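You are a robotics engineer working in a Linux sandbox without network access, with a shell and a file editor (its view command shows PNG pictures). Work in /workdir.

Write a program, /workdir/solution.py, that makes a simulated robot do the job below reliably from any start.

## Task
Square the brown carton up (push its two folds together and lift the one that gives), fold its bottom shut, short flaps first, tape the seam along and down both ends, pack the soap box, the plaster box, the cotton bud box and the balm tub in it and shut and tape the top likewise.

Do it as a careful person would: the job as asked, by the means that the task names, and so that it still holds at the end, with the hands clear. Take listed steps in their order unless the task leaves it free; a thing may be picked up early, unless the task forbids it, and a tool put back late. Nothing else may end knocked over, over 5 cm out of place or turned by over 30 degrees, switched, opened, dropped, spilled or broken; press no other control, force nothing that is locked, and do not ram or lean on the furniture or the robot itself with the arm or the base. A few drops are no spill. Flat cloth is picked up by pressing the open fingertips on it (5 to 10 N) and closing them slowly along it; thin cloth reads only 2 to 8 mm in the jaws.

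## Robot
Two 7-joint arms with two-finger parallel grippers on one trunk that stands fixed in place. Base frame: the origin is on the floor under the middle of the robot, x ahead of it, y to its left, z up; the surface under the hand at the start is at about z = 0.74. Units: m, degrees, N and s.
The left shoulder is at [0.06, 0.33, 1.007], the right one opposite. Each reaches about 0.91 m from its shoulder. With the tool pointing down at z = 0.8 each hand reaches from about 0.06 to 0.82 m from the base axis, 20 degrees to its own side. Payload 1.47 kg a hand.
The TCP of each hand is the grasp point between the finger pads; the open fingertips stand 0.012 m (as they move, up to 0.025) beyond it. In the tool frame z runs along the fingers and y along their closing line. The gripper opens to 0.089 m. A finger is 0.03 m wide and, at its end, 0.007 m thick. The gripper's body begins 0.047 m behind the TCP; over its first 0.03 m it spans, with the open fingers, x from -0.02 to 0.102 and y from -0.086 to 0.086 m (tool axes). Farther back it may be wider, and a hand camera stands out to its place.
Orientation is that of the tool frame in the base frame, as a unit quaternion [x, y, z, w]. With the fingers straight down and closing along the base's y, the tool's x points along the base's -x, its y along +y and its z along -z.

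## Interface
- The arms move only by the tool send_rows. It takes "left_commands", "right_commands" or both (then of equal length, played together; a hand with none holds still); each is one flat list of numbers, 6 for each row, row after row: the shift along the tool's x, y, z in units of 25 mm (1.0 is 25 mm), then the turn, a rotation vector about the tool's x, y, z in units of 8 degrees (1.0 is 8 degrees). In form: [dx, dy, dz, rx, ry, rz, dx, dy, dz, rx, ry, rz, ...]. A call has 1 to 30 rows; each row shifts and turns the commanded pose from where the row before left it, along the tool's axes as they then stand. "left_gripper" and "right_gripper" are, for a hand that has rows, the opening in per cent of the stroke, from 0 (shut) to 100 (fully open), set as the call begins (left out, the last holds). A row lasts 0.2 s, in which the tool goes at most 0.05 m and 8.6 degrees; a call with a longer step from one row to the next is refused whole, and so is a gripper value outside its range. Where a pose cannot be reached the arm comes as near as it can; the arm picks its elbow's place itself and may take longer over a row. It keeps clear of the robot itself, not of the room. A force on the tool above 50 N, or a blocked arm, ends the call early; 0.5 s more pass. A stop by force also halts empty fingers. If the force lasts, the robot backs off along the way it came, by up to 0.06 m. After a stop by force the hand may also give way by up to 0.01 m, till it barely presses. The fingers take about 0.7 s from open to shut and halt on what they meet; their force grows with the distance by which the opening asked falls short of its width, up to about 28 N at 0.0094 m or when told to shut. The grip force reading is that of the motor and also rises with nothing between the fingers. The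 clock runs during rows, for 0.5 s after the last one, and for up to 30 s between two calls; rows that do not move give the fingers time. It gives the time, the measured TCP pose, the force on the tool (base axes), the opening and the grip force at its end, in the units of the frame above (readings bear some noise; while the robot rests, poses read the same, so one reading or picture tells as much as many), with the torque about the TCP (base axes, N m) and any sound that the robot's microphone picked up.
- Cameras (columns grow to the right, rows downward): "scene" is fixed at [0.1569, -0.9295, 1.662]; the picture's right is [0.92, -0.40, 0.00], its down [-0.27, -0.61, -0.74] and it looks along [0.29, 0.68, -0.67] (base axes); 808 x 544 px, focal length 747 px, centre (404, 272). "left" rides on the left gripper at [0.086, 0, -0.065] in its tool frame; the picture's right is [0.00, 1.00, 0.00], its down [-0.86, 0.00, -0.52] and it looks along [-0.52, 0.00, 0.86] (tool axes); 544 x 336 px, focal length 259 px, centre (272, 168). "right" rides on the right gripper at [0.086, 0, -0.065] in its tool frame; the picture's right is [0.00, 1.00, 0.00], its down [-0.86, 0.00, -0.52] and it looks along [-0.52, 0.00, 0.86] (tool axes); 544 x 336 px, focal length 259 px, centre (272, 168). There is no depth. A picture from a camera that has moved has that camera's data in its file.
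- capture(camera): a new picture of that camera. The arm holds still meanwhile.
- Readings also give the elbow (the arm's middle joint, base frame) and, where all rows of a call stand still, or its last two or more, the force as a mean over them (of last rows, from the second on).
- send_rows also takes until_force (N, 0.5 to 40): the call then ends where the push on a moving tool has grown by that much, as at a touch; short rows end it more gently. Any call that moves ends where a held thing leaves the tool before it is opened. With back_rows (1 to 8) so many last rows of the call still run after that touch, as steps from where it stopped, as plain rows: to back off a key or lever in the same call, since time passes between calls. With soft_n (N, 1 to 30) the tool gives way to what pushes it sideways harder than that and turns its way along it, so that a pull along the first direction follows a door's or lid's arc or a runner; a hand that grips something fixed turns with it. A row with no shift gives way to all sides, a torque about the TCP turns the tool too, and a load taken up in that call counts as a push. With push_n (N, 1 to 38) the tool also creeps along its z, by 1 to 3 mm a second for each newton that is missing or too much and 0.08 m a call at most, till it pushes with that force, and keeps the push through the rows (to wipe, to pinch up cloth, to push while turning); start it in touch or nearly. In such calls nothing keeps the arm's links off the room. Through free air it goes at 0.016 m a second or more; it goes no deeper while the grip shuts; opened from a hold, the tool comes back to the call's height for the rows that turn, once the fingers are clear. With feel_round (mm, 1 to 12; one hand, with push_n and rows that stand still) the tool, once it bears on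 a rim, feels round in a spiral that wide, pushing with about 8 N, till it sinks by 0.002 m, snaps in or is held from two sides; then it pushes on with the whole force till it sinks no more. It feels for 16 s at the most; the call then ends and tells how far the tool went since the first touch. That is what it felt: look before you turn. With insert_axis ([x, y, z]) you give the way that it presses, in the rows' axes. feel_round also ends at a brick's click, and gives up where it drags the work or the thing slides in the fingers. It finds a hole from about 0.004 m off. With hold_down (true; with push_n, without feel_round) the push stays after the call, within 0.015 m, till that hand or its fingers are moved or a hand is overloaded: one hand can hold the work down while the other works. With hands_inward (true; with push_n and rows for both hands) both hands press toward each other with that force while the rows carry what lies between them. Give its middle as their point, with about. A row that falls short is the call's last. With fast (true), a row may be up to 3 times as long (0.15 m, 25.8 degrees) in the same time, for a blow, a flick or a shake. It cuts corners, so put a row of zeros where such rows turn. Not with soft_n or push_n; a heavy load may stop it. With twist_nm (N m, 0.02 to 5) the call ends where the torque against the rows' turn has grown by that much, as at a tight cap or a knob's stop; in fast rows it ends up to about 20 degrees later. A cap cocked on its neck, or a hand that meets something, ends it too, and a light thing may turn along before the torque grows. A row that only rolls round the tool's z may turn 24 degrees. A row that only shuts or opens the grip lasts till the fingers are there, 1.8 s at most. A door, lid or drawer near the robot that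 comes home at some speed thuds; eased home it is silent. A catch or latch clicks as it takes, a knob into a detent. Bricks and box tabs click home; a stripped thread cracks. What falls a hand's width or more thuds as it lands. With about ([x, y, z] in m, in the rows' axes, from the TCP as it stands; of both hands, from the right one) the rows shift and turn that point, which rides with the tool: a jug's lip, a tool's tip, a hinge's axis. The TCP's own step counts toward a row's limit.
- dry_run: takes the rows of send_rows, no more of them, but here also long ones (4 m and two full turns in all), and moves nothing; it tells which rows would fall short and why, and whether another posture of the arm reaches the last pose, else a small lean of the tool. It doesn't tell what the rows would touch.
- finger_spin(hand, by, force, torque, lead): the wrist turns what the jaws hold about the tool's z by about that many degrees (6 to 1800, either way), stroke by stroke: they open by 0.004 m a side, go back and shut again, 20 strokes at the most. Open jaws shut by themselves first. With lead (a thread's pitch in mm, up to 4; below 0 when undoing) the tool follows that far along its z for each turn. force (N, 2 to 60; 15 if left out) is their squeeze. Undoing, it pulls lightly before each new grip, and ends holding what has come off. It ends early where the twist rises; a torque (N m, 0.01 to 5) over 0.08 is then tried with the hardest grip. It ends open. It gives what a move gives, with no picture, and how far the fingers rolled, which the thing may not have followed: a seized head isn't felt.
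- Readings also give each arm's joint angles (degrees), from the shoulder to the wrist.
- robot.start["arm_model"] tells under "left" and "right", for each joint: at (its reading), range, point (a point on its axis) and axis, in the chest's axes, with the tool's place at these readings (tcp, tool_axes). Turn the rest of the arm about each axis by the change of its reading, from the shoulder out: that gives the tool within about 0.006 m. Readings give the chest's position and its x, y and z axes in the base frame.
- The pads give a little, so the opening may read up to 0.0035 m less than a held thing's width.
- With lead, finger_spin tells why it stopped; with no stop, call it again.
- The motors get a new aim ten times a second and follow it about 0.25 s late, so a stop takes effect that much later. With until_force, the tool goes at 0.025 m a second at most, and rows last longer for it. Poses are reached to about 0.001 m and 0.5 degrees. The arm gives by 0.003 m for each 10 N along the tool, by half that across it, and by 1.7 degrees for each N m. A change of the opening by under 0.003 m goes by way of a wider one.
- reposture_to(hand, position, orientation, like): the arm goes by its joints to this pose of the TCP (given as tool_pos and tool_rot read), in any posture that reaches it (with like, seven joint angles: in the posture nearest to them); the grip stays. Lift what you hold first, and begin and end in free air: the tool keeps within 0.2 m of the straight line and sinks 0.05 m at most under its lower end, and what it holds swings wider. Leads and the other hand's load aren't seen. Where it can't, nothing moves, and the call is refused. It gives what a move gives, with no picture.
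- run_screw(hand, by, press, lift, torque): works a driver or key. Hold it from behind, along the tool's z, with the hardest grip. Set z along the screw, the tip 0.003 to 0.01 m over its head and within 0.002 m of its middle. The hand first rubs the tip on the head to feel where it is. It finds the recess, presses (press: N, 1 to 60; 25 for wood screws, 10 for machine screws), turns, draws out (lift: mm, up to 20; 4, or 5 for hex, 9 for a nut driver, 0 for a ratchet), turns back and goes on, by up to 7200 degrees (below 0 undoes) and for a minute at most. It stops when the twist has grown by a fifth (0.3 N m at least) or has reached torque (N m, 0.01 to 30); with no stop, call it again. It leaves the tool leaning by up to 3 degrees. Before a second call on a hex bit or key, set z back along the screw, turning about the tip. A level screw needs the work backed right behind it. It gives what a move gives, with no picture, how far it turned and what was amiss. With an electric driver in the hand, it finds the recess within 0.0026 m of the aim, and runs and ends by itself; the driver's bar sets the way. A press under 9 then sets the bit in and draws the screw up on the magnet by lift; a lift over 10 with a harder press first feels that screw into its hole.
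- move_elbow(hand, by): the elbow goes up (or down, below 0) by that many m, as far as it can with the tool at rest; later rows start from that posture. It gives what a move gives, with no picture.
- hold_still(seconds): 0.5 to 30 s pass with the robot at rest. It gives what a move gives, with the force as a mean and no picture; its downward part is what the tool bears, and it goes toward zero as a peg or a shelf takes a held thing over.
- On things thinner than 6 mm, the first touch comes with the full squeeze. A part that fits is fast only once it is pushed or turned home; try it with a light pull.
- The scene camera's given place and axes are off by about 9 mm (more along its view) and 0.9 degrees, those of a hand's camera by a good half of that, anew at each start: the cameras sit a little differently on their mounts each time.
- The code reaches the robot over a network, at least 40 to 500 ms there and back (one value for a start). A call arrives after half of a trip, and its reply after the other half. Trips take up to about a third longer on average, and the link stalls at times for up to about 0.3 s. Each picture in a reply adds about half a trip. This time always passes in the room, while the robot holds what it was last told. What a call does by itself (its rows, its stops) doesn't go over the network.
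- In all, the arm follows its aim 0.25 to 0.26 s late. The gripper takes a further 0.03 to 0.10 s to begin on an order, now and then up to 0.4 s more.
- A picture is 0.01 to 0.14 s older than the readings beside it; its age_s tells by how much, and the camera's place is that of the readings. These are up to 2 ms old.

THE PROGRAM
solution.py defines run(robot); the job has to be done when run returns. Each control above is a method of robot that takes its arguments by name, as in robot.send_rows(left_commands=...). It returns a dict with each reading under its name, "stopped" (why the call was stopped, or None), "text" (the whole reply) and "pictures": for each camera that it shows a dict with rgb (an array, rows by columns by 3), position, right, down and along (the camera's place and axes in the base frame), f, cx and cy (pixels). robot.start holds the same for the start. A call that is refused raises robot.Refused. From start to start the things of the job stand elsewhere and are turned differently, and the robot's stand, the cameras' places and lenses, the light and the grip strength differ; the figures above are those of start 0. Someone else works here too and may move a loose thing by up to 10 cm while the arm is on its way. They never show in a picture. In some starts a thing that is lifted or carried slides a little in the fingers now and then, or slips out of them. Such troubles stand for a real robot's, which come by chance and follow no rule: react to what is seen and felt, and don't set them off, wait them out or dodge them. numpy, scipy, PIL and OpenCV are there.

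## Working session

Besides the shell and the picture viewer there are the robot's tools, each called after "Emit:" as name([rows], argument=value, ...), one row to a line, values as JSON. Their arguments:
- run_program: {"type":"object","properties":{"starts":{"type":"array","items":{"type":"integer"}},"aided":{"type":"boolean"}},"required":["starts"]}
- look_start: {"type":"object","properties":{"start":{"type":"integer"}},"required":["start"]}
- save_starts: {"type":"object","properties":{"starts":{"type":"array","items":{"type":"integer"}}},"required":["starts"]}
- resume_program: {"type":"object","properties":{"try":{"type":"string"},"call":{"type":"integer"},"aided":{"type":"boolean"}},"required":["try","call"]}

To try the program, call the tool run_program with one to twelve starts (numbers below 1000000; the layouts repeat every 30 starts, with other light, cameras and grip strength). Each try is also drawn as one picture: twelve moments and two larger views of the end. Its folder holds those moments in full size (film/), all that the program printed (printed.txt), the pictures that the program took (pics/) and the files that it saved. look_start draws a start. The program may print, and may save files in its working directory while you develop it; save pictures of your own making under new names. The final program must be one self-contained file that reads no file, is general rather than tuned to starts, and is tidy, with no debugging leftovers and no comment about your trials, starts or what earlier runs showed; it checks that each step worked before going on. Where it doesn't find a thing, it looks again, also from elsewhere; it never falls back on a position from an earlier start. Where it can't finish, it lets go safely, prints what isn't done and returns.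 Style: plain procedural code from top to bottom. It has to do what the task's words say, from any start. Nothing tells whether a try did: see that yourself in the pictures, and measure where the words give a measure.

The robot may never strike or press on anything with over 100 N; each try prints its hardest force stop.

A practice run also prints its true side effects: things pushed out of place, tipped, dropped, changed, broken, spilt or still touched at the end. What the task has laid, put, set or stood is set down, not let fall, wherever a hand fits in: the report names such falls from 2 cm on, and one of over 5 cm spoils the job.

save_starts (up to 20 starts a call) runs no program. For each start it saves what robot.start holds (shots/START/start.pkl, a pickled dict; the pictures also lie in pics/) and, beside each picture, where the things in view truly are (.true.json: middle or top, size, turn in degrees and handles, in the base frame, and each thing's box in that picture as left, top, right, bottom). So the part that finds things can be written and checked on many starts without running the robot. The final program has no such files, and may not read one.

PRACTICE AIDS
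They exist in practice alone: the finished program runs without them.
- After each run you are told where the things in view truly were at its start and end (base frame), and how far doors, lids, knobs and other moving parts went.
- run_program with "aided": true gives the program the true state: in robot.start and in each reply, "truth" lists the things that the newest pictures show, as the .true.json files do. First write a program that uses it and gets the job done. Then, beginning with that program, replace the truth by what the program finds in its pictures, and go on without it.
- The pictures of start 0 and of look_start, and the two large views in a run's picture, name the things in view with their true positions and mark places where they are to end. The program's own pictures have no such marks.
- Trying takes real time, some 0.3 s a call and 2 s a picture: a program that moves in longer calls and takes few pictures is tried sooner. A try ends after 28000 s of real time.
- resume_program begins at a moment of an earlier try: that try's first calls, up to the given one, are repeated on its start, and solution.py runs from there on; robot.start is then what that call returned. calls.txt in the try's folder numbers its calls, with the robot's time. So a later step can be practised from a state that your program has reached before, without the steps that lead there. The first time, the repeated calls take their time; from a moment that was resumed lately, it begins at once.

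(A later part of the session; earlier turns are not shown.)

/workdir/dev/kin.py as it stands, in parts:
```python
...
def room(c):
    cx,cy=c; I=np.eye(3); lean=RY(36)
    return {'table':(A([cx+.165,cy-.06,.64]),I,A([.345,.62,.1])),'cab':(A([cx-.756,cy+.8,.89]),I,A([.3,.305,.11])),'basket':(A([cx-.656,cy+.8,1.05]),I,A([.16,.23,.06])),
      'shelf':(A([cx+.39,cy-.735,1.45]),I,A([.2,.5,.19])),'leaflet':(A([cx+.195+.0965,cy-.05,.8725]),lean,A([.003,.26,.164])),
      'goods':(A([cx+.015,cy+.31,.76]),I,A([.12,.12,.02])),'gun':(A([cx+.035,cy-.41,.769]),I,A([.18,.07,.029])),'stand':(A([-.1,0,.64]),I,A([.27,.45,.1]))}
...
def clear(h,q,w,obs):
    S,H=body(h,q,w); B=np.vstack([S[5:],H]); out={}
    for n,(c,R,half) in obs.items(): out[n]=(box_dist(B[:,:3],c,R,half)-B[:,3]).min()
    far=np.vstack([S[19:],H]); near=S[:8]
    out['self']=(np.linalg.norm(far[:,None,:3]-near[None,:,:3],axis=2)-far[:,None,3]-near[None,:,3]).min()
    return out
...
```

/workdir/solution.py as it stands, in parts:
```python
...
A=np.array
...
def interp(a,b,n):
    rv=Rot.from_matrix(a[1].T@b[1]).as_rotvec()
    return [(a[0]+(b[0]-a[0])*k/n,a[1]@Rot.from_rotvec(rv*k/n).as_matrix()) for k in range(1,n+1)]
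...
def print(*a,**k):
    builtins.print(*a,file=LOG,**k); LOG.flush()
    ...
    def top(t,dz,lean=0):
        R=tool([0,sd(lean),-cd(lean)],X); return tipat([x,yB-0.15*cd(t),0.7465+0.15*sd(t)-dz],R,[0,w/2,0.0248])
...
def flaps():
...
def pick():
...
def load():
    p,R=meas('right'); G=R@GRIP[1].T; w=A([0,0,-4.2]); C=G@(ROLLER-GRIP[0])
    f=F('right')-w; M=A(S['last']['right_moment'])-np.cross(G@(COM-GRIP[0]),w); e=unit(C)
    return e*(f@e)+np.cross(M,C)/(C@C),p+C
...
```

```bash
mkdir -p /workdir/src; cd /workdir; cat > src/a_base.py <<'E'
"""Square a flat carton, shut and tape its bottom, pack four goods in it, shut and tape its top.

Lengths are in metres and angles in degrees. A pose is (position, 3 x 3 axes) of a TCP. A carton's
own level axes are u (along its length, to the left) and v (across it, away from the robot).
"""
import re

import cv2
import numpy as np
from scipy.optimize import least_squares
from scipy.spatial.transform import Rotation

X, Y, Z = np.eye(3)
HANDS = ("left", "right")
SIDES = {"left": 1, "right": -1}
TABLE = 0.74

# The gripper, in tool axes.
STROKE = 0.089
TIP = 0.0243
CAMERA_AT = np.array([0.086, 0.0, -0.065])
CAMERA_AXES = np.array([[0, -0.8565, -0.5163], [1, 0, 0], [0, -0.5163, 0.8565]])
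# Wrist joint angles that pick an arm's posture.
CAMERA_FAR, CAMERA_OUT, CAMERA_UP, FROM_NEAR = (0, 70, 0), (20, 60, 90), (75, 55, -145), (-70, 20, 90)

# The carton: half its outer length, width and shut height, and the height of its middle by stance.
HALF_L, HALF_W, HALF_H, FLAP = 0.113, 0.0785, 0.0525, 0.075
MIDDLE = {"lying": 0.0785, "bottom up": 0.126, "upright": 0.0525}

# The tape gun, in its own axes: x from handle to nose, z up as it lies.
ROLLER, ROLLER_R = np.array([0.1415, -0.0505, 0.0]), 0.012
GUN_NOSE = np.array([0.152, -0.019, -0.029])
GUN_GRIP = np.array([-0.095, -0.019, -0.006])
GUN_MASS_AT = np.array([0.035, 0.0, 0.0])

# The goods: width, length and height.
GOODS = {"soap box": (0.052, 0.082, 0.030), "plaster box": (0.050, 0.075, 0.026),
         "cotton bud box": (0.050, 0.085, 0.034), "balm tub": (0.052, 0.052, 0.033)}
TRAY_TOP = TABLE + 0.006

S = {}


class Trouble(Exception):
    """A step did not go as it should."""


# ---------------------------------------------------------------- geometry

def sin(a):
    return np.sin(np.radians(a))


def cos(a):
    return np.cos(np.radians(a))


def norm(v):
    return float(np.linalg.norm(v))


def unit(v):
    return np.asarray(v, float) / norm(v)


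def turn(axis, angle):
    x, y, z = unit(axis)
    k = np.array([[0, -z, y], [z, 0, -x], [-y, x, 0]])
    return np.eye(3) + sin(angle) * k + (1 - cos(angle)) * k @ k


def rotvec(axes):
    return Rotation.from_matrix(axes).as_rotvec()


def tool_axes(z, x):
    z = unit(z)
    x = unit(x - z * (x @ z))
    return np.column_stack([x, np.cross(z, x), z])


def tip_length(width):
    return float(np.interp(width, [0, 0.0127, 0.036, 0.0623, STROKE], [TIP, 0.0251, 0.0246, 0.0208, 0.0123]))


def place(point, axes, offset):
    """The pose that brings a point of the tool (offset) to a point in the room."""
    return point - axes @ np.asarray(offset, float), axes


def shifted(pose, by):
    return pose[0] + by, pose[1]


def camera_pose(target, along, distance, down):
    """The pose from which a hand's camera looks at the target, with its picture's down as given."""
    view = tool_axes(along, down)
    camera = np.column_stack([-view[:, 1], view[:, 0], view[:, 2]])
    return place(target - view[:, 2] * distance, Rotation.from_matrix(camera @ CAMERA_AXES.T).as_matrix(), CAMERA_AT)


# ---------------------------------------------------------------- arm model

def forward(hand, joints):
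    """The TCP's position and axes, the Jacobian and the elbow at these joint angles."""
    model, chest = S["robot"].start["arm_model"][hand], np.array(S["robot"].start["chest position"])
    axes, shift, points, hinges = np.eye(3), np.zeros(3), [], []
    for axis, point, rest, angle in zip(model["axis"], model["point"], model["at"], joints):
        point = chest + point
        points.append(axes @ point + shift)
        hinges.append(axes @ unit(axis))
        step = turn(axis, angle - rest)
        shift, axes = shift + axes @ (point - step @ point), axes @ step
    tcp, hinges = axes @ (chest + model["tcp"]) + shift, np.array(hinges)
    jacobian = np.vstack([np.cross(hinges, tcp - points).T, 0.3 * hinges.T])
    return tcp, Rotation.from_matrix(axes @ np.array(model["tool_axes"]).T).as_matrix(), jacobian, points[3]


def solve(hand, pose, joints):
    limits = np.array(S["robot"].start["arm_model"][hand]["range"])
    for _ in range(80):
        tcp, axes, jacobian, _ = forward(hand, joints)
        error = np.r_[pose[0] - tcp, 0.3 * rotvec(pose[1] @ axes.T)]
        if norm(error) < 2e-4:
            return joints
        step = jacobian.T @ np.linalg.solve(jacobian @ jacobian.T + 1e-4 * np.eye(6), error)
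        joints = np.clip(joints + np.degrees(step * min(1, 0.3 / np.abs(step).max())), limits[:, 0] + 3, limits[:, 1] - 3)
    raise Trouble("a pose is out of the %s arm's reach" % hand)


def posture(hand, pose, wrist):
    """Joint angles for a pose, with the wrist near the given angles and the elbow high."""
    limits = np.array(S["robot"].start["arm_model"][hand]["range"])

    def cost(q):
        return 0.02 * (((2 * q - limits.sum(1)) / (limits[:, 1] - limits[:, 0])) ** 8).sum() - forward(hand, q)[3][2]

    joints = solve(hand, pose, np.array([25, 15, 0, 120, *wrist], float))
    for _ in range(60):
        free = np.linalg.svd(forward(hand, joints)[2])[2][-1]
        slope = cost(joints + free) - cost(joints - free)
        if abs(slope) < 2e-5:
            break
        joints = solve(hand, pose, joints - free * np.clip(slope * 4000, -6, 6))
    return joints


# ---------------------------------------------------------------- moving

def reading(hand, name):
    return np.array(S["now"][hand + "_" + name], float)


def measured(hand):
    return reading(hand, "tool_pos"), Rotation.from_quat(reading(hand, "tool_rot")).as_matrix()


def between(a, b, count):
    spin = rotvec(a[1].T @ b[1])
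    return [(a[0] + (b[0] - a[0]) * k, a[1] @ Rotation.from_rotvec(spin * k).as_matrix())
            for k in np.linspace(0, 1, count + 1)[1:]]


def commands(start, path):
    rows = []
    for a, b in zip([start] + path, path):
        rows += [*(a[1].T @ (b[0] - a[0]) / 0.025), *(np.degrees(rotvec(a[1].T @ b[1])) / 8)]
    return [float(x) for x in rows]


def note(reply):
    S["now"] = reply
    for line in re.findall(r"heard:(.*)", reply["text"]):
        S["heard"] += re.findall(r"[a-z]+", line)


def play(paths, widths=None, **options):
    """Run the hands along their lists of poses. Returns False where a touch ended the move."""
    count, done = len(next(iter(paths.values()))), 0
    while done < count:
        call = dict(options)
        before = {hand: measured(hand) for hand in HANDS}
        for hand, path in paths.items():
            call[hand + "_commands"] = commands(S[hand], path[done:done + 30])
            S[hand] = path[done:done + 30][-1]
            if widths and hand in widths:
                call[hand + "_gripper"] = float(np.clip(100 * widths[hand] / STROKE, 0, 100))
        note(S["robot"].send_rows(**call))
        stopped, short = S["now"]["stopped"], "out of reach" in S["now"]["text"]
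        if stopped or short:
            for hand in HANDS:
                if hand in paths:
                    S[hand] = measured(hand)
                elif stopped and norm(S[hand][0] - before[hand][0]) > 0.004:
                    # A stop also takes the push off a hand that stands still.
                    note(S["robot"].send_rows(**{hand + "_commands": commands(before[hand], between(before[hand], S[hand], 2))}))
        if any(reading(hand, "width") < 0.008 for hand in S["holding"]):
            S["holding"].clear()
            raise Trouble("a thing slipped out of the fingers")
        if short:
            raise Trouble("a pose is out of reach")
        if not stopped:
            done += 30
        elif "left the tool" in stopped:
            done += max(1, int(re.search(r"row (\d+)", stopped).group(1)) - 1)
        elif "as was asked" in stopped:
            return False
        else:
            raise Trouble("the arm met something")
    return True


def go(targets, step=0.04, spin=8.0, rows=1, widths=None, **options):
    """Move the hands straight to their poses, by at most step and spin a row."""
    for hand, (position, axes) in targets.items():
        rows = max(rows, norm(position - S[hand][0]) / step, np.degrees(norm(rotvec(S[hand][1].T @ axes))) / spin)
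    return play({hand: between(S[hand], pose, int(np.ceil(rows))) for hand, pose in targets.items()}, widths, **options)


def sweep(poses_at, values, widths=None, **options):
    """Move through poses_at(value), one row for each value."""
    stations = [poses_at(value) for value in values]
    return play({hand: [poses[hand] for poses in stations] for hand in stations[0]}, widths, **options)


def span(a, b, step):
    return np.linspace(a, b, int(abs(b - a) / step) + 2)[1:]


def shift(hand, by, **options):
    return go({hand: shifted(S[hand], by)}, **options)


def grip(hand, width):
    go({hand: S[hand]}, rows=4, widths={hand: width})


def wait(seconds):
    note(S["robot"].hold_still(seconds=seconds))


def swing(hand, pose, wrist):
    """Take an empty hand through free air to a pose, in the posture that the wrist angles pick."""
    start, goal = reading(hand, "joint angles"), posture(hand, pose, wrist)
    for k in np.linspace(0, 1, int(np.abs(goal - start).max() / 70) + 2)[1:]:
        joints = start + (goal - start) * k
        position, axes = pose if k == 1 else forward(hand, joints)[:2]
        note(S["robot"].reposture_to(hand=hand, position=position.tolist(), like=joints.tolist(),
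                                     orientation=Rotation.from_matrix(axes).as_quat().tolist()))
        if S["now"]["stopped"]:
            S[hand] = measured(hand)
            raise Trouble("the arm met something")
        S[hand] = (position, axes)


def rise(hands=HANDS, height=1.0):
    """Lift the hands straight up to a height where they clear all things on the table."""
    low = {hand: shifted(S[hand], Z * (height - S[hand][0][2])) for hand in hands if S[hand][0][2] < height - 0.005}
    if low:
        go(low, step=0.03)


E
cat > src/c_steps.py <<'E'
# ---------------------------------------------------------------- the carton

def approach_carton(poses_at, wrist=None, widths=None):
    """Bring the hands to poses over the carton and look, till the carton stays where it was seen."""
    for _ in range(4):
        box = S["box"]
        if wrist:
            rise()
            for hand, pose in poses_at(box).items():
                swing(hand, shifted(pose, Z * max(0, 1.0 - pose[0][2])), wrist)
        go(poses_at(box), rows=4, widths=widths)
        wrist, seen = None, see_carton(poses_at(box))
        if norm(seen["mid"] - box["mid"]) < 0.025 and seen["u"] @ box["u"] > cos(8):
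            return seen
    raise Trouble("the carton does not stay in its place")


def survey():
    """Find the carton and the tape gun, and pick the place to work at."""
    for hand, y in (("right", -0.17), ("left", 0.26)):
        swing(hand, camera_pose(np.array([0.47, y, TABLE]), -Z, 0.45, -X), CAMERA_FAR)
    x, y = front_wall(see_flat_carton())[:2]
    S["work"] = np.array([max(0.44, x - 0.087), max(-0.135, y - 0.155), TABLE])


def front_wall(box):
    """The middle of the wall that a lying carton rests on, at the table's height."""
    point = box["mid"] + box["u"] * 0.075 * cos(box["angle"])
    return np.array([point[0], point[1], TABLE])


def square_up():
    """Push the two folds together, lift the right one, and bend the walls past square so that they spring back to it."""
    gap = 0.030

    def left_edge(box, s, lean):
        axes = tool_axes(-sin(lean) * box["u"] - cos(lean) * Z, box["v"])
        return place(front_wall(box) + s * box["u"] + Z * (0.0003 + 0.014 * sin(lean)), axes, [0, 0.007, TIP])

    def right_edge(box, s, height, lean):
        axes = tool_axes(sin(lean) * box["u"] - cos(lean) * Z, box["v"])
        return place(front_wall(box) + s * box["u"] + Z * height, axes, [0, gap / 2, tip_length(gap)])

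    def outside(box, margin, lift=0.0):
        start = box["angle"] if box["angle"] > 10 else 2
        return {"left": shifted(left_edge(box, 0.11 + margin, 10), Z * lift),
                "right": right_edge(box, -0.11 - 0.15 * cos(start) - margin, 0.008 + 0.15 * (sin(start) - sin(2)) + lift, 20)}

    box = approach_carton(lambda b: outside(b, 0.014, 0.07), CAMERA_FAR, {"left": 0, "right": gap})
    u, start = box["u"], box["angle"] if box["angle"] > 10 else 2
    go(outside(box, 0.014, 0.02), step=0.02)
    go(outside(box, 0.014), step=0.005)
    squeeze = np.interp(start, [0, 10, 30, 80], [0.017, 0.017, 0.006, 0.002])
    go(outside(box, -squeeze), rows=10)
    (left, left_axes), (right, right_axes) = measured("left"), measured("right")
    left_fold = (left + left_axes @ [0, 0.007, TIP] - front_wall(box)) @ u
    hinge = (right + right_axes @ [0, gap / 2, tip_length(gap)] - front_wall(box)) @ u + 0.15 * cos(start)

    def opening(angle):
        slide = 0.04 * (angle - start) / (90 - start)
        push = np.interp(angle, [0, 10, 30, 80], [0.018, 0.018, 0.006, 0.002])
        sag = np.interp(angle, [0, 20, 60, 80], [0, 0, 0.005, 0.007])
        return {"left": left_edge(box, left_fold - slide - push, np.interp(angle, [20, 70], [10, 25])),
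                "right": right_edge(box, hinge - slide + (push - 0.15) * cos(angle), 0.008 + 0.15 * (sin(angle) - sin(2)) - sag, 20)}

    def top_edge(angle, sag=None, lean=0):
        sag = np.interp(angle, [85, 110, 125], [0.005, 0.003, 0.001]) if sag is None else sag
        return {"right": right_edge(box, hinge - 0.04 - 0.15 * cos(angle), 0.0065 + 0.15 * sin(angle) - sag, lean)}

    angles = np.r_[span(2, 15, 1.3), span(15, 80, 2.6)]
    sweep(opening, angles[angles > min(start, 79)])
    go({"left": shifted(S["left"], u * 0.002), **top_edge(86, 0.010, 10)}, rows=6)
    go({"left": shifted(S["left"], u * 0.003), **top_edge(92, 0.007, 2)}, rows=6)
    shift("left", u * 0.012 + Z * 0.004, rows=3)
    shift("left", u * 0.02 + Z * 0.06)
    shift("left", u * 0.10 + Z * 0.12)
    sweep(top_edge, span(92, 135, 3))
    wait(22)
    sweep(top_edge, span(135, 105, 3))
    go(top_edge(100, -0.02), rows=4)
    shift("right", -u * 0.10 + Z * 0.10)
    S["box"] = dict(box, mid=front_wall(box) - u * 0.04 + Z * MIDDLE["lying"], angle=90.0)
    box = approach_carton(over_ends, CAMERA_UP)
    if abs(box["angle"] - 90) > 8:
        raise Trouble("the carton is not square")


def at_ends(point, u, tilt, reach):
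    """Both hands with their fingertips on the end walls, reach from the point, swung by tilt about u."""
    down = turn(u, tilt) @ -Z
    return {hand: place(point + side * reach * u, tool_axes(-side * cos(38) * u + sin(38) * down, -down), [0.015, 0, tip_length(0.056)])
            for hand, side in SIDES.items()}


def over_ends(box):
    return at_ends(np.array([box["mid"][0], box["mid"][1], 0.97]), box["u"], 0, 0.20)


def quarter_turn(tilt, end_tilt, stance, spot, above=0.0):
    """Press the carton between the hands, above its middle by so much, turn it about its length and set it on a spot."""
    box = approach_carton(over_ends, CAMERA_UP, {"left": 0.056, "right": 0.056})
    if box["stance"] == stance:
        return
    u, hold = box["u"], box["mid"] + Z * above
    go(at_ends(hold + Z * 0.04, u, tilt, 0.15))
    if not go(at_ends(hold, u, tilt, 0.128), step=0.015):
        raise Trouble("a hand met the carton")
    go(at_ends(hold, u, tilt, 0.107), step=0.004)
    if min(side * reading(hand, "contact_force") @ u for hand, side in SIDES.items()) < 3:
        raise Trouble("the hands do not hold the carton")
    rest = spot + Z * MIDDLE[stance] + turn(Y, end_tilt - tilt) @ Z * above
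    high, end = np.array([hold[0], hold[1], 0.905 + above]), np.array([rest[0], rest[1], 0.905 + above])
    go(at_ends(high, u, tilt, 0.107), step=0.015)
    sweep(lambda k: at_ends(high + (end - high) * k, unit(u + (Y - u) * k), tilt + (end_tilt - tilt) * k, 0.107), span(0, 1, 0.05))
    go(at_ends(rest + Z * 0.008, Y, end_tilt, 0.107), step=0.012)
    go(at_ends(rest, Y, end_tilt, 0.107), step=0.003)
    go(at_ends(rest, Y, end_tilt, 0.12), step=0.004)
    go(at_ends(rest + Z * 0.03, Y, end_tilt, 0.15), step=0.015)
    S["box"] = dict(box, mid=spot + Z * MIDDLE[stance], u=Y, v=X, stance=stance)
    if approach_carton(over_ends)["stance"] != stance:
        raise Trouble("the carton did not come to stand " + stance)


def fold_short_flaps():
    """Fold both short flaps in together, far enough and for long enough that they stay down."""
    def pressing(box, angle, off=0.0, lift=0.0):
        poses = {}
        for hand, side in SIDES.items():
            inward = -side * box["u"]
            along, out = sin(angle) * inward + cos(angle) * Z, sin(angle) * Z - cos(angle) * inward
            point = box["mid"] - 0.1115 * inward + Z * (0.047 + lift) + 0.055 * along + (0.0015 + off) * out
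            edge = -0.015 * np.clip((105 - angle) / 15, -1, 1)
            poses[hand] = place(point, tool_axes(sin(15) * inward - cos(15) * Z, -inward), [edge, 0, TIP])
        return poses

    def hovering(box):
        return pressing(box, 0, 0.03, 0.07)

    box = approach_carton(hovering, CAMERA_OUT, {"left": 0, "right": 0})
    if min(box["short"]) < 70:
        deepest = 138 if box["stance"] == "upright" else 142
        go(pressing(box, 0, 0.025), step=0.02)
        go(pressing(box, 0), step=0.008)
        sweep(lambda angle: pressing(box, angle), np.r_[span(0, 130, 6), span(130, deepest, 3)])
        wait(30)
        sweep(lambda angle: pressing(box, angle), span(deepest, 60, 6))
        go(pressing(box, 45, lift=0.07), step=0.02)
        S["box"] = dict(box, short=(86.0, 86.0))
        if min(approach_carton(hovering)["short"]) < 70:
            raise Trouble("a short flap does not stay down")


def from_near(box):
    """The left hand's axes for holding the seam, leaning back out of the tape gun's way."""
    back = sin(28) * box["u"] - cos(28) * box["v"]
    return tool_axes(-sin(47) * back - cos(47) * Z, -back)


def on_seam(box, s, lift):
    """The left hand with one open fingertip on each long flap."""
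    return place(box["mid"] + s * box["u"] + Z * (HALF_H + lift), from_near(box), [-0.015, 0, tip_length(0.06)])


def fold_long_flaps():
    """Fold both long flaps shut and leave the left hand holding them."""
    def pressing(box, angle, off=0.0, lift=0.0):
        u, poses = box["u"], {}
        for hand, side in SIDES.items():
            inward = side * box["v"]
            along, out = sin(angle) * inward + cos(angle) * Z, sin(angle) * Z - cos(angle) * inward
            radius = np.interp(angle, [40, 90], [0.052, 0.064 if side > 0 else 0.052])
            point = box["mid"] - 0.0765 * inward + Z * (0.051 + lift) + radius * along + (0.0015 + off) * out - 0.06 * u
            axes = from_near(box) if side > 0 else tool_axes(sin(28) * u - cos(28) * Z, -u)
            poses[hand] = place(point + out * (0.015 * abs(axes[:, 0] @ out) + 0.007 * abs(axes[:, 1] @ out)), axes, [0, 0, TIP])
        return poses

    def hovering(box):
        return pressing(box, 0, 0.02, 0.07)

    rise()
    swing("right", shifted(hovering(S["box"])["right"], Z * 0.03 - Y * 0.05), CAMERA_OUT)
    swing("left", shifted(hovering(S["box"])["left"], Z * 0.04 + Y * 0.12), FROM_NEAR)
    box = approach_carton(hovering, widths={"left": 0, "right": 0})
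    u, v = box["u"], box["v"]
    go(pressing(box, 0, 0.02), step=0.02)
    go(pressing(box, 0), step=0.008)
    sweep(lambda angle: pressing(box, angle), span(0, 94, 5))
    for width in (0.02, 0.04, 0.06):
        point = box["mid"] - 0.057 * u - 0.020 * v + Z * 0.056
        go({"left": place(point, from_near(box), [-0.015, width / 2 + 0.0035, tip_length(width)])}, rows=2, widths={"left": width})
    go({"left": on_seam(box, -0.031, -0.010)}, rows=3)
    shift("right", Z * 0.02, step=0.005)
    shift("right", Z * 0.09 - u * 0.09)
    S["box"] = dict(box, long=(90.0, 90.0))
    box = see_carton(["right"])
    if min(box["long"]) < 84 or reading("left", "contact_force")[2] < 6:
        raise Trouble("the long flaps are not held shut")


# ---------------------------------------------------------------- the tape gun

def about_nose(gun, angle, lean, lift=0.0):
    """The right hand at the handle of a gun that is tipped up about its nose."""
    point = gun[0] + gun[1] @ (GUN_NOSE + turn(Y, angle) @ (GUN_GRIP - GUN_NOSE)) + Z * lift
    return {"right": place(point, gun[1] @ turn(Y, -lean) @ np.diag([1.0, -1, -1]), [0, 0, 0.0245])}


def take_gun():
    """Pinch the handle lightly, tip the gun up till it hangs from the fingers, then grip it hard."""
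    swing("right", camera_pose(np.array([S["work"][0] + 0.03, S["work"][1] - 0.29, TABLE]), -Z, 0.40, -X), CAMERA_FAR)
    gun = see_gun()
    for _ in range(4):
        go(about_nose(gun, 0, 0, 0.16), widths={"right": 0.056})
        go(about_nose(gun, 0, 0, 0.07), step=0.03)
        guess, gun = gun, see_gun(gun)
        if norm(gun[0] - guess[0]) < 0.015:
            break
    S.setdefault("gun home", gun)
    go(about_nose(gun, 0, 0, 0.03), step=0.02)
    if not go(about_nose(gun, 0, 0), step=0.006, until_force=8):
        raise Trouble("the fingers met the tape gun")
    go(about_nose(gun, 0, 0), rows=5, widths={"right": 0.0187})
    if not 0.0195 < reading("right", "width") < 0.026:
        raise Trouble("the fingers did not get the gun's handle")
    S["holding"].add("right")
    sweep(lambda angle: about_nose(gun, angle, 0.52 * angle), span(0, 65, 2.5))
    grip("right", 0)
    go(about_nose(gun, 65, 0.52 * 65, 0.06), step=0.01)
    go({"right": (np.array([S["work"][0] + 0.07, S["work"][1] - 0.25, 1.13]), tool_axes(-Z, X))}, step=0.02, spin=4)
    wait(1.5)
    S["weight"] = reading("right", "contact_force")[2]
    see_held_gun()


def return_gun():
    """Stand the gun on its nose where it lay, and lay it down with a light grip."""
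    gun, (_, held) = S["gun home"], S["held"]
    lean = np.degrees(np.arctan2(held[2, 0], held[0, 0])) - 60

    def laying(angle, lift=0.0):
        return about_nose(gun, angle, lean * angle / 60, lift)

    rise(["right"], 1.08)
    go(laying(60, 0.10), step=0.02, spin=5)
    go(laying(60, 0.035), step=0.02)
    go(laying(60, -0.004), step=0.005, until_force=3)
    sweep(laying, span(60, 3, 2.5), {"right": 0.0187})
    go(laying(0, -0.004), step=0.003, until_force=4)
    S["holding"].clear()
    grip("right", 0.056)
    shift("right", Z * 0.07, step=0.02)
    if norm(see_gun(gun)[0] - gun[0]) > 0.04:
        raise Trouble("the tape gun is not back in its place")
    rise(["right"])


def gun_at(box, s, height, lean, aside=0.0):
    """The right hand's pose for the roller's middle at s along the seam and a height over the shut flaps."""
    ahead = -box["u"]
    axes = tool_axes(box["v"], -cos(lean) * ahead - sin(lean) * Z)
    point = box["mid"] + s * ahead + Z * (HALF_H + height) + aside * box["v"]
    return {"right": place(point, axes @ S["held"][1].T, S["held"][0] + S["held"][1] @ ROLLER)}


def roller_state(box, lean):
    """Where the roller is, and the force on it: as a vector, and as an angle from the first wall's normal."""
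    position, axes = measured("right")
    origin, gun = axes @ S["held"][0], axes @ S["held"][1]
    arm, weight = origin + gun @ ROLLER, Z * S["weight"]
    moment = reading("right", "moment") - np.cross(origin + gun @ GUN_MASS_AT, weight)
    force = unit(arm) * ((reading("right", "contact_force") - weight) @ unit(arm)) + np.cross(moment, arm) / (arm @ arm)
    force -= box["v"] * (force @ box["v"])
    if norm(force) > 18:
        raise Trouble("the roller is caught")
    at = position + arm - box["mid"]
    return {"s": -at @ box["u"], "height": at[2] - HALF_H, "aside": at @ box["v"], "force": force, "lean": lean,
            "angle": (np.degrees(np.arctan2(force[2], force @ box["u"])) + 90) % 360 - 90}


def roll(box, state, by, angle, push, lean=None):
    """Move the roller on, pressing it with push on a face whose normal has that angle."""
    lean = state["lean"] if lean is None else lean
    ahead = -box["u"]

    def give(force, lean):
        along = cos(lean) * ahead + sin(lean) * Z
        return 0.0026 * force - 0.0019 * along * (along @ force)

    roller = S["held"][0] + S["held"][1] @ ROLLER
    point = S["right"][0] + S["right"][1] @ roller + by - 0.5 * state["aside"] * box["v"]
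    point += give(state["force"], state["lean"]) - give(push * (sin(angle) * Z - cos(angle) * ahead), lean)
    go({"right": place(point, turn(np.cross(Z, ahead), state["lean"] - lean) @ S["right"][1], roller)}, step=0.005, spin=2.5)
    return roller_state(box, lean)


def tape_seam():
    """Roll tape up the left wall, along the seam and down the right wall, and cut it."""
    box, stay = S["box"], np.zeros(3)
    u, v = box["u"], box["v"]
    for s, height, lean, aside in ((0.15, 0.035, 50, 0.08), (-0.16, 0.035, 50, 0.08), (-0.16, -0.02, 72, 0), (-0.15, -0.065, 86, 0)):
        go(gun_at(box, s, height, lean, aside), step=0.03, spin=5)
    see_held_gun()
    go(gun_at(box, -0.15, -0.065, 86), rows=3)
    S["heard"].clear()
    state = roll(box, roller_state(box, 86), -u * 0.025, 0, 1)
    for push in (2.5, 3, 3.5, 4, 4.5, 5, 5):
        state = roll(box, state, stay, 0, push)
    while state["angle"] < 20 and state["height"] < 0.015:
        state = roll(box, state, Z * np.clip(-0.004 - state["height"], 0.005, 0.015), 0, 5)
    for _ in range(6):
        if state["angle"] < 76:
            a = np.clip(state["angle"], 0, 90)
            b = min(a + 30, 90)
            state = roll(box, state, ROLLER_R * ((cos(b) - cos(a)) * u + (sin(b) - sin(a)) * Z), b, 5)
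    for _ in range(2):
        state = roll(box, state, -u * 0.012, 90, 7)
    shift("left", Z * 0.03, step=0.004)
    shift("left", -v * 0.12, step=0.02)
    state = roller_state(box, 86)
    while state["s"] < 0.085:
        state = roll(box, state, -u * 0.02, 90, 7, np.interp(state["s"] + 0.02, [-0.085, 0.085], [86, 38]))
    go({"left": shifted(on_seam(box, 0.06, 0.02), -v * 0.12)}, step=0.02)
    go({"left": on_seam(box, 0.06, 0.02)}, step=0.02)
    go({"left": on_seam(box, 0.06, -0.010)}, step=0.005)
    state = roller_state(box, state["lean"])
    while state["force"][2] > 2.5 and state["s"] < 0.14:
        state = roll(box, state, -u * 0.004, 90, 5.5, 38)
    state = roll(box, state, -u * 0.003 - Z * 0.012, 180, 0)
    for _ in range(4):
        if -state["force"] @ u < 4.2:
            state = roll(box, state, stay, 180, 5)
    for _ in range(4):
        state = roll(box, state, -Z * 0.0125, 180, 5)
    whole = "snap" not in S["heard"]
    S["heard"].clear()
    for lean in (42, 46, 50, 54):
        if "snap" not in S["heard"]:
            state = roll(box, state, stay, 180, 5, lean)
    roll(box, state, stay, 180, 0)
    shift("right", -u * 0.03, step=0.005)
    go(gun_at(box, 0.20, 0.0, 60), step=0.015, spin=4)
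    see_held_gun()
    shift("left", Z * 0.03, step=0.005)
    shift("left", Z * 0.06 + u * 0.12 - v * 0.03, step=0.03)
    if not whole:
        print("the tape parted")


# ---------------------------------------------------------------- the goods

def take_good(name):
    """Grip one of the goods across its width, with the camera on the side away from the arm."""
    width, _, height = GOODS[name]

    def over(good, lift):
        middle, along = good
        along = along * np.sign(along @ (middle - [0.06, 0.33, 0]))
        point = np.array([middle[0], middle[1], middle[2] - height / 2 + 0.009 + lift])
        return {"left": place(point, tool_axes(-Z, along), [0, 0, tip_length(width)])}

    rise(["left"])
    swing("left", camera_pose(np.array([S["work"][0] + 0.06, 0.30, TABLE]), -Z, 0.45, -X), CAMERA_FAR)
    good = see_good(name)
    for _ in range(4):
        go(over(good, 0.12), widths={"left": width + 0.022})
        go(over(good, 0.06), step=0.03)
        guess, good = good, see_good(name, good)
        if norm(good[0] - guess[0]) < 0.015:
            break
    go(over(good, 0.04), step=0.02)
    if not go(over(good, 0), step=0.006, until_force=6):
        raise Trouble("the fingers met the " + name)
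    grip("left", width - 0.008)
    if abs(reading("left", "width") - width) > 0.0045:
        raise Trouble("the fingers did not get the " + name)
    go(over(good, 0.08), step=0.02)


def pack(name, end, side):
    """Set one of the goods into a quarter of the carton. The far ones are then pushed to the wall, to leave room for the fingers."""
    width, _, height = GOODS[name]

    def inside(box, s, aside, lift, lean=0.0):
        u, v = box["u"], box["v"]
        point = box["mid"] + end * s * u + aside * v + Z * (lift + 0.007 - HALF_H)
        return {"left": place(point, tool_axes(sin(lean) * v - cos(lean) * Z, -end * u), [0, 0, tip_length(width)])}

    take_good(name)
    go({"left": (S["left"][0] * [1, 1, 0] + [-0.04, 0, 0.98], S["left"][1])}, step=0.03)
    twist = np.degrees(np.arctan2(S["left"][1][1, 0], S["left"][1][0, 0]))
    go({"left": (np.array([S["work"][0], S["box"]["mid"][1] + 0.2, 1.0]), tool_axes(-Z, turn(Z, (twist - 90 * end) / 2) @ X))}, step=0.03, spin=6)
    box = approach_carton(lambda b: {**inside(b, 0.028, 0, 0.215), "right": over_ends(b)["right"]})
    if not (go(inside(box, 0.028, 0, 0.062), step=0.008, until_force=6)):
        raise Trouble("the hand met the carton")
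    go(inside(box, 0.047, 0.028 * side, 0.055, 16 * side), step=0.008, spin=3)
    go(inside(box, 0.047, 0.028 * side, 0.010, 16 * side), step=0.004, until_force=3)
    grip("left", width + 0.007)
    go(inside(box, 0.047, 0.028 * side, 0.055, 16 * side), step=0.008)
    go(inside(box, 0.040, -0.012 * (side > 0), 0.060), step=0.008, spin=3, widths={"left": 0})
    if side > 0:
        go(inside(box, 0.045, -0.014, 0.012), step=0.008, until_force=4)
        go(inside(box, 0.045, 0.075 - width - 0.013, 0.012), step=0.004)
    go(inside(box, 0.030, 0, 0.06), step=0.015)
    go(inside(box, 0.028, 0, 0.215), step=0.025)
    see_packed(name)


# ---------------------------------------------------------------- the job

def shut_and_tape():
    fold_short_flaps()
    fold_long_flaps()
    take_gun()
    tape_seam()
    return_gun()
    approach_carton(over_ends, CAMERA_UP)


def run(robot):
    S.clear()
    S.update(robot=robot, now=robot.start, heard=[], holding=set())
    S.update({hand: measured(hand) for hand in HANDS})
    survey()
    square_up()
    quarter_turn(-10, 80, "bottom up", S["work"])
    shut_and_tape()
    quarter_turn(80, -10, "lying", S["work"] + [-0.02, 0.04, 0])
    quarter_turn(80, -10, "upright", S["work"] * [1, 0, 1] - Y * 0.085, 0.03)
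    for name, end, side in zip(GOODS, (-1, -1, 1, 1), (1, -1, 1, -1)):
        pack(name, end, side)
    shut_and_tape()
E
cat > src/b_truth.py <<'E'
# ---- practice only: the seeing layer from the truth
def photos(hands):
    T={}
    for h in hands:
        r=S['robot'].capture(camera=h)
        for t in r.get('truth',[]): T[t['name']]=t
    return T
def true_box(T):
    out=[]; A=np.array
    for n in ('back','right','left'):
        t=T.get('brown carton %s wall'%n)
        if not t: continue
        ax=unit(t['axis']); d=A(t['centre'])-t['pivot']; d=unit(d-ax*(d@ax)); W=180-t['now'] if n=='back' else t['now']
        if n=='back': u=d; w=turn(ax,W)@-u; c=A(t['centre'])-0.0765*w
        else:
            w=d if n=='right' else -d; u=-turn(ax,-W)@w; c=A(t['centre'])+(0.1115*u if n=='right' else -0.1115*u)
        out.append((c,u,w,-ax))
    if not out: return None
    c,u,w,a=np.mean(out,0); u=unit(u*[1,1,0]); u*=np.sign(u[1])
    st='lying' if abs(a[2])<.5 else 'upright' if a[2]>0 else 'bottom up'
    e='top' if st=='upright' else 'bottom'; f=lambda n:T.get('brown carton %s %s flap'%(n,e),{}).get('now',np.nan)
    return dict(mid=c,u=u,v=np.cross(u,Z),angle=W,stance=st,short=(f('left'),f('right')),long=(f('front'),f('back')))
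def see_carton(hands):
    b=true_box(photos(hands))
    if b is None: b=true_box(photos(['scene']))
    S['box']=b; return b
def see_flat_carton(): return see_carton(HANDS)
def see_gun(guess=None):
    g=photos(['right']).get('red tape gun') or photos(['scene'])['red tape gun']; return np.array(g['centre']),turn(Z,g['yaw'])
def see_held_gun():
    g=photos(['right'])['red tape gun']; p,R=measured('right'); c=R.T@(np.array(g['centre'])-p); h=R.T@(np.array(g['handles'][0])-p); d=c-h
    tau=np.degrees(np.arctan2(d[2],d[0])); G=np.column_stack([[cos(tau),0,sin(tau)],[0,-1,0],[sin(tau),0,-cos(tau)]])
    S['held']=(h-G@[-.094,-.019,0],G)
def see_good(name,guess=None):
    g=photos(['left']).get(name) or photos(['scene'])[name]; c=np.array(g['centre'])
    return c,(turn(Z,g['yaw'])@Y if name!='balm tub' else guess[1] if guess else X)
def see_packed(name): photos(['left'])


E
cat > dev/proxy2.py <<'E'


# ---- practice-only wrapper: records and logs replies, replays them when resuming ----
import pickle as _pk, builtins as _bi, traceback as _tb, sys as _sys
_LOG=open('log.txt','w'); _TR={}
def dbg(*a): _bi.print(*a,file=_LOG); _LOG.flush()
def _f(p,k=1): return ','.join('%.0f'%(x*k) for x in p)
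def _truth(T):
    o=[]; D={t['name']:t for t in T}
    try:
        b=true_box(D)
        if b: o.append('B[%s] y%.0f W%.0f %s s%s l%s'%(_f(b['mid'],1000),np.degrees(np.arctan2(b['v'][1],b['v'][0])),b['angle'],b['stance'][:2],_f(b['short']),_f(b['long'])))
    except NameError: pass
    return ' '.join(o),D
class _Proxy:
    def __init__(s,robot,src,n):
        s.r=robot; s.Refused=robot.Refused; s.n=n; s.i=0; s.f=open('rec.pkl','wb'); s.old=[]
        if src:
            with open(src,'rb') as f:
                try:
                    while True: s.old.append(_pk.load(f))
                except EOFError: pass
            s.start=s.old.pop(0)
        else: s.start=robot.start
        _pk.dump(s.start,s.f); s.warned=0; s.last={}
    def __getattr__(s,name):
        def call(**kw):
            s.i+=1; globals()['CALL']=s.i; name_=name
            fr=[(f.name,f.lineno) for f in _tb.extract_stack()[:-1] if 'solution' in f.filename]
            fr=[f for f in fr if f[0] not in ('run','go','play','sweep','shift','photos','<lambda>','attempt')]
            if s.i<=s.n:
                nm,k,rep=s.old[s.i-1][:3]
                same=nm==name and k.keys()==kw.keys() and all((np.shape(k[a])==np.shape(kw[a]) and np.allclose(k[a],kw[a],atol=0.06 if a!='like' else 3)) if not isinstance(k[a],str) else k[a]==kw[a] for a in k)
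                if not same and s.warned<3: s.warned+=1; _bi.print('REPLAY MISMATCH at call',s.i,nm,name)
                kw=k; name_=nm
            else:
                try: rep=getattr(s.r,name)(**kw)
                except s.Refused as e: rep=('refused',str(e))
            keep={k:S[k] for k in ('box','held','work') if k in S}
            _pk.dump((name_,kw,rep,fr,keep),s.f); s.f.flush()
            where='>'.join(f[0] for f in fr[-2:])+':%d'%(fr[-1][1] if fr else 0)
            if isinstance(rep,tuple): dbg('#%d'%s.i,where,'REFUSED',rep[1]); raise s.Refused(rep[1])
            tr,D=_truth(rep.get('truth',[])); _TR.update(D); line='#%d %s'%(s.i,where)
            if name_=='capture': line+=' PIC '+kw['camera']
            else:
                line+=' t%.0f'%rep['time_s']
                for h in HANDS:
                    F=rep[h+'_contact_force']
                    if h+'_commands' in kw or kw.get('hand')==h or norm(F)>2.5: line+=' %s[%s] F[%s] w%.0f'%(h[0].upper(),_f(rep[h+'_tool_pos'],1000),_f(F),1000*rep[h+'_width'])
                if name_=='reposture_to': line+=' q'+_f(rep[kw['hand']+'_joint angles'])
            if tr!=s.last.get('B'): line+=' '+tr; s.last['B']=tr
            for n,t in D.items():
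                if n in GOODS or n=='red tape gun':
                    x='%s[%s] y%.0f t%.0f'%(n.split()[-2][:3],_f(t['centre'],1000),t['yaw'],t['tilt']); o=s.last.get(n)
                    if o is None or (norm(np.array(t['centre'])-o)>.0025 and (name_=='capture' or n in GOODS or 'roll' not in where)): line+=' '+x; s.last[n]=np.array(t['centre'])
            if 'heard' in rep['text']: line+=' <%s>'%rep['text'].split('heard:')[-1].split('\n')[0].strip()
            if rep['stopped']: line+=' STOP '+rep['stopped'][11:70]
            if 'out of reach' in rep['text']: line+=' SHORT '+[l for l in rep['text'].split('\n') if 'out of reach' in l][0][:200]
            dbg(line)
            return rep
        return call
_rs=roller_state
def roller_state(box,lean):
    st=_rs(box,lean); dbg('      b%.0f s%.0f h%.0f v%.0f f%.1f a%.0f'%(lean,st['s']*1e3,st['height']*1e3,st['aside']*1e3,norm(st['force']),st['angle'])); return st
_run=run
def run(robot):
    try: _run(_Proxy(robot,_SRC,_N))
    except Exception: _bi.print(_tb.format_exc()[-700:]); dbg(_tb.format_exc()[-300:])
    _bi.print('calls',globals().get('CALL'))
E
cat > dev/mk.sh <<'E'
#!/bin/bash
# mk.sh truth|see [try N]
cd /workdir
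{ cat src/a_base.py; [ $1 = truth ] && cat src/b_truth.py || cat src/b_see.py; cat src/c_steps.py; [ $1 = see ] && sed -n '/^def true_box/,/^def see_carton/p' src/b_truth.py | head -n -1
if [ -n "$2" ]; then echo "_SRC='$(ls -d /workdir/runs/$2*)/rec.pkl'; _N=$3"; else echo "_SRC=None; _N=0"; fi; cat dev/proxy2.py; } > solution.py; python -m py_compile solution.py
E
dev/mk.sh truth; python - <<'E'
import pickle; d=pickle.load(open('/workdir/shots/0/start.pkl','rb')); print(d.keys(), d['arm_model']['left'].keys(), d['arm_model']['left']['point'][:2], d['chest position'])
E
```

```text
dict_keys(['stopped', 'text', 'time_s', 'left_tool_pos', 'left_tool_rot', 'left_contact_force', 'left_moment', 'left_width', 'left_gripper_force', 'left_joint angles', 'left_elbow', 'right_tool_pos', 'right_tool_rot', 'right_contact_force', 'right_moment', 'right_width', 'right_gripper_force', 'right_joint angles', 'right_elbow', 'chest position', 'chest axes', 'pictures', 'arm_model']) dict_keys(['at', 'range', 'point', 'axis', 'slides', 'tcp', 'tool_axes']) [[0.06, 0.33, 0.0], [0.06, 0.33, 0.0]] [0.0, -0.0001, 1.0069]
```

Emit:
run_program(starts=[0,5], aided=true)

```text
start 0: the program ran to its end; ended at 640 s after 374 calls; force stops 0; side effects: carton back top is still touched; carton front top is still touched; picture: runs/046_start0/film.png
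truly, at the start (base frame, m): brown carton middle [0.421, -0.005, 0.742], turned -90.0 degrees; soap box middle [0.374, 0.305, 0.761], turned -90.0 degrees; brown carton inside top [0.376, -0.005, 0.818], turned -90.0 degrees; plaster box middle [0.374, 0.215, 0.759], turned -90.0 degrees; cotton bud box middle [0.496, 0.305, 0.763], turned -90.0 degrees; balm tub middle [0.496, 0.215, 0.762], turned -90.0 degrees; brown carton left wall middle [0.421, 0.03, 0.748], turned to 2.0 degrees (shut 90.0, open 0.0); brown carton left top flap middle [0.506, 0.03, 0.748], turned to 0.0 degrees (shut 90.0, open 0.0); brown carton front top flap middle [0.51, -0.005, 0.742], turned to 0.0 degrees (shut 90.0, open 0.0); brown carton back wall middle [0.421, -0.155, 0.751], turned to 178.0 degrees (shut 90.0, open 0.0); brown carton back top flap middle [0.51, -0.155, 0.751], turned to 0.0 degrees (shut 90.0, open 0.0); brown carton left bottom flap middle [0.336, 0.03, 0.748], turned to 0.0 degrees (shut 90.0, open 0.0); brown carton front bottom flap middle [0.332, -0.005, 0.742], turned to 0.0 degrees (shut 90.0, open 0.0); brown carton right wall middle [0.421, -0.19, 0.744], turned to 2.0 degrees (shut 90.0, open 0.0); brown carton right top flap middle [0.506, -0.19, 0.744], turned to -0.0 degrees (shut 90.0, open 0.0); brown carton back bottom flap middle [0.332, -0.155, 0.751], turned to 0.0 degrees (shut 90.0, open 0.0)
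truly, at the end (base frame, m): brown carton middle [0.52, -0.087, 0.792], turned -90.0 degrees; soap box middle [0.492, -0.133, 0.762], turned 0.0 degrees; brown carton inside top [0.444, -0.087, 0.748], turned -90.0 degrees; plaster box middle [0.418, -0.133, 0.76], turned 0.0 degrees; cotton bud box middle [0.49, -0.04, 0.764], turned -179.0 degrees; balm tub middle [0.421, -0.041, 0.764], turned 174.0 degrees; brown carton back top flap middle [0.405, -0.087, 0.843], turned to 90.3 degrees (shut 90.0, open 0.0); brown carton right top flap middle [0.443, -0.161, 0.839], turned to 90.0 degrees (shut 90.0, open 0.0); brown carton front top flap middle [0.482, -0.087, 0.843], turned to 90.3 degrees (shut 90.0, open 0.0); brown carton left top flap middle [0.444, -0.014, 0.839], turned to 90.0 degrees (shut 90.0, open 0.0); brown carton back wall middle [0.367, -0.087, 0.792], turned to 90.1 degrees (shut 90.0, open 0.0); brown carton right wall middle [0.443, -0.199, 0.792], turned to 89.9 degrees (shut 90.0, open 0.0); brown carton back bottom flap middle [0.405, -0.087, 0.742], turned to 90.0 degrees (shut 90.0, open 0.0); brown carton front bottom flap middle [0.482, -0.087, 0.742], turned to 90.0 degrees (shut 90.0, open 0.0); brown carton left wall middle [0.444, 0.025, 0.792], turned to 89.9 degrees (shut 90.0, open 0.0); brown carton left bottom flap middle [0.444, -0.014, 0.745], turned to 89.7 degrees (shut 90.0, open 0.0)
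truly, parts that move: brown carton left wall turns from 90 (shut) to 0 (open) degrees: 2 at the start, 2 to 135 on the way, 89.9 at the end; brown carton left top flap turns from 90 (shut) to 0 (open) degrees: 0 at the start, 0 to 137.8 on the way, 90 at the end; brown carton front top flap turns from 90 (shut) to 0 (open) degrees: 0 at the start, -1.5 to 90.3 on the way, 90.3 at the end; brown carton back wall turns from 90 (shut) to 0 (open) degrees: 178 at the start, 45 to 178 on the way, 90.1 at the end; brown carton back top flap turns from 90 (shut) to 0 (open) degrees: 0 at the start, -2.9 to 90.3 on the way, 90.3 at the end; brown carton left bottom flap turns from 90 (shut) to 0 (open) degrees: 0 at the start, 0 to 140 on the way, 89.7 at the end; brown carton front bottom flap turns from 90 (shut) to 0 (open) degrees: 0 at the start, 0 to 90.3 on the way, 90 at the end; brown carton right wall turns from 90 (shut) to 0 (open) degrees: 2 at the start, 2 to 135 on the way, 89.9 at the end
Traceback (most recent call last):
  File "solution.py", line 800, in run
    try: _run(_Proxy(robot,_SRC,_N))
         ~~~~^^^^^^^^^^^^^^^^^^^^^^^
  File "solution.py", line 732, in run
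    shut_and_tape()
    ~~~~~~~~~~~~~^^
  File "solution.py", line 714, in shut_and_tape
    take_gun()
    ~~~~~~~~^^
  File "solution.py", line 512, in take_gun
    gun = see_gun()
  File "solution.py", line 291, in see_gun
    g=photos(['right']).get('red tape gun') or photos(['scene'])['red tape gun']; return np.array(g['centre']),turn(Z,g['yaw'])
                                               ~~~~~~~~~~~~~~~~~^^^^^^^^^^^^^^^^
KeyError: 'red tape gun'

calls 374

start 5: the program ran to its end; ended at 213 s after 94 calls; force stops 0; side effects: carton back bottom is still touched; carton front bottom is still touched; picture: runs/046_start5/film.png
truly, at the start (base frame, m): brown carton middle [0.571, -0.005, 0.742], turned -90.0 degrees; soap box middle [0.524, 0.305, 0.761], turned -90.0 degrees; brown carton inside top [0.526, -0.005, 0.818], turned -90.0 degrees; plaster box middle [0.524, 0.215, 0.759], turned -90.0 degrees; cotton bud box middle [0.646, 0.305, 0.763], turned -90.0 degrees; balm tub middle [0.646, 0.215, 0.762], turned -90.0 degrees; brown carton back bottom flap middle [0.482, -0.155, 0.751], turned to 0.0 degrees (shut 90.0, open 0.0); brown carton right bottom flap middle [0.486, -0.19, 0.744], turned to -0.0 degrees (shut 90.0, open 0.0); brown carton front bottom flap middle [0.482, -0.005, 0.742], turned to 0.0 degrees (shut 90.0, open 0.0); brown carton left bottom flap middle [0.486, 0.03, 0.748], turned to 0.0 degrees (shut 90.0, open 0.0); brown carton back wall middle [0.571, -0.155, 0.751], turned to 178.0 degrees (shut 90.0, open 0.0); brown carton right wall middle [0.571, -0.19, 0.744], turned to 2.0 degrees (shut 90.0, open 0.0); goods board middle [0.586, 0.26, 0.744], turned -90.0 degrees; brown carton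 left wall middle [0.571, 0.03, 0.748], turned to 2.0 degrees (shut 90.0, open 0.0); brown carton back top flap middle [0.66, -0.155, 0.751], turned to 0.0 degrees (shut 90.0, open 0.0); brown carton right top flap middle [0.656, -0.19, 0.744], turned to -0.0 degrees (shut 90.0, open 0.0)
truly, at the end (base frame, m): brown carton middle [0.403, -0.125, 0.866], turned -93.0 degrees; soap box middle [0.524, 0.305, 0.761], turned -90.0 degrees; brown carton inside top [0.479, -0.129, 0.911], turned -93.0 degrees; plaster box middle [0.524, 0.215, 0.759], turned -90.0 degrees; cotton bud box middle [0.646, 0.305, 0.763], turned -90.0 degrees; balm tub middle [0.646, 0.215, 0.762], turned -90.0 degrees; brown carton back bottom flap middle [0.518, -0.138, 0.917], turned to 90.3 degrees (shut 90.0, open 0.0); brown carton right bottom flap middle [0.477, -0.206, 0.913], turned to 90.0 degrees (shut 90.0, open 0.0); brown carton front bottom flap middle [0.441, -0.127, 0.917], turned to 90.3 degrees (shut 90.0, open 0.0); brown carton back wall middle [0.556, -0.14, 0.866], turned to 92.5 degrees (shut 90.0, open 0.0); brown carton left bottom flap middle [0.482, -0.059, 0.913], turned to 90.0 degrees (shut 90.0, open 0.0); brown carton right wall middle [0.473, -0.244, 0.866], turned to 87.5 degrees (shut 90.0, open 0.0); brown carton left wall middle [0.486, -0.021, 0.866], turned to 87.5 degrees (shut 90.0, open 0.0); brown carton back top flap middle [0.553, -0.14, 0.778], turned to 4.5 degrees (shut 90.0, open 0.0); brown carton right top flap middle [0.473, -0.244, 0.781], turned to 0.0 degrees (shut 90.0, open 0.0); brown carton front top flap middle [0.402, -0.125, 0.778], turned to -1.4 degrees (shut 90.0, open 0.0)
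truly, parts that move: brown carton back bottom flap turns from 90 (shut) to 0 (open) degrees: 0 at the start, 0 to 90.3 on the way, 90.3 at the end; brown carton right bottom flap turns from 90 (shut) to 0 (open) degrees: -0 at the start, -0 to 141.3 on the way, 90 at the end; brown carton front bottom flap turns from 90 (shut) to 0 (open) degrees: 0 at the start, 0 to 90.3 on the way, 90.3 at the end; brown carton left bottom flap turns from 90 (shut) to 0 (open) degrees: 0 at the start, 0 to 143.6 on the way, 90 at the end; brown carton back wall turns from 90 (shut) to 0 (open) degrees: 178 at the start, 45 to 178 on the way, 92.5 at the end; brown carton right wall turns from 90 (shut) to 0 (open) degrees: 2 at the start, 2 to 135 on the way, 87.5 at the end; brown carton left wall turns from 90 (shut) to 0 (open) degrees: 2 at the start, 2 to 135 on the way, 87.5 at the end; brown carton back top flap turns from 90 (shut) to 0 (open) degrees: 0 at the start, 0 to 4.5 on the way, 4.5 at the end
Traceback (most recent call last):
  File "solution.py", line 800, in run
    try: _run(_Proxy(robot,_SRC,_N))
         ~~~~^^^^^^^^^^^^^^^^^^^^^^^
  File "solution.py", line 727, in run
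    shut_and_tape()
    ~~~~~~~~~~~~~^^
  File "solution.py", line 714, in shut_and_tape
    take_gun()
    ~~~~~~~~^^
  File "solution.py", line 512, in take_gun
    gun = see_gun()
  File "solution.py", line 291, in see_gun
    g=photos(['right']).get('red tape gun') or photos(['scene'])['red tape gun']; return np.array(g['centre']),turn(Z,g['yaw'])
                                               ~~~~~~~~~~~~~~~~~^^^^^^^^^^^^^^^^
KeyError: 'red tape gun'

calls 94
```

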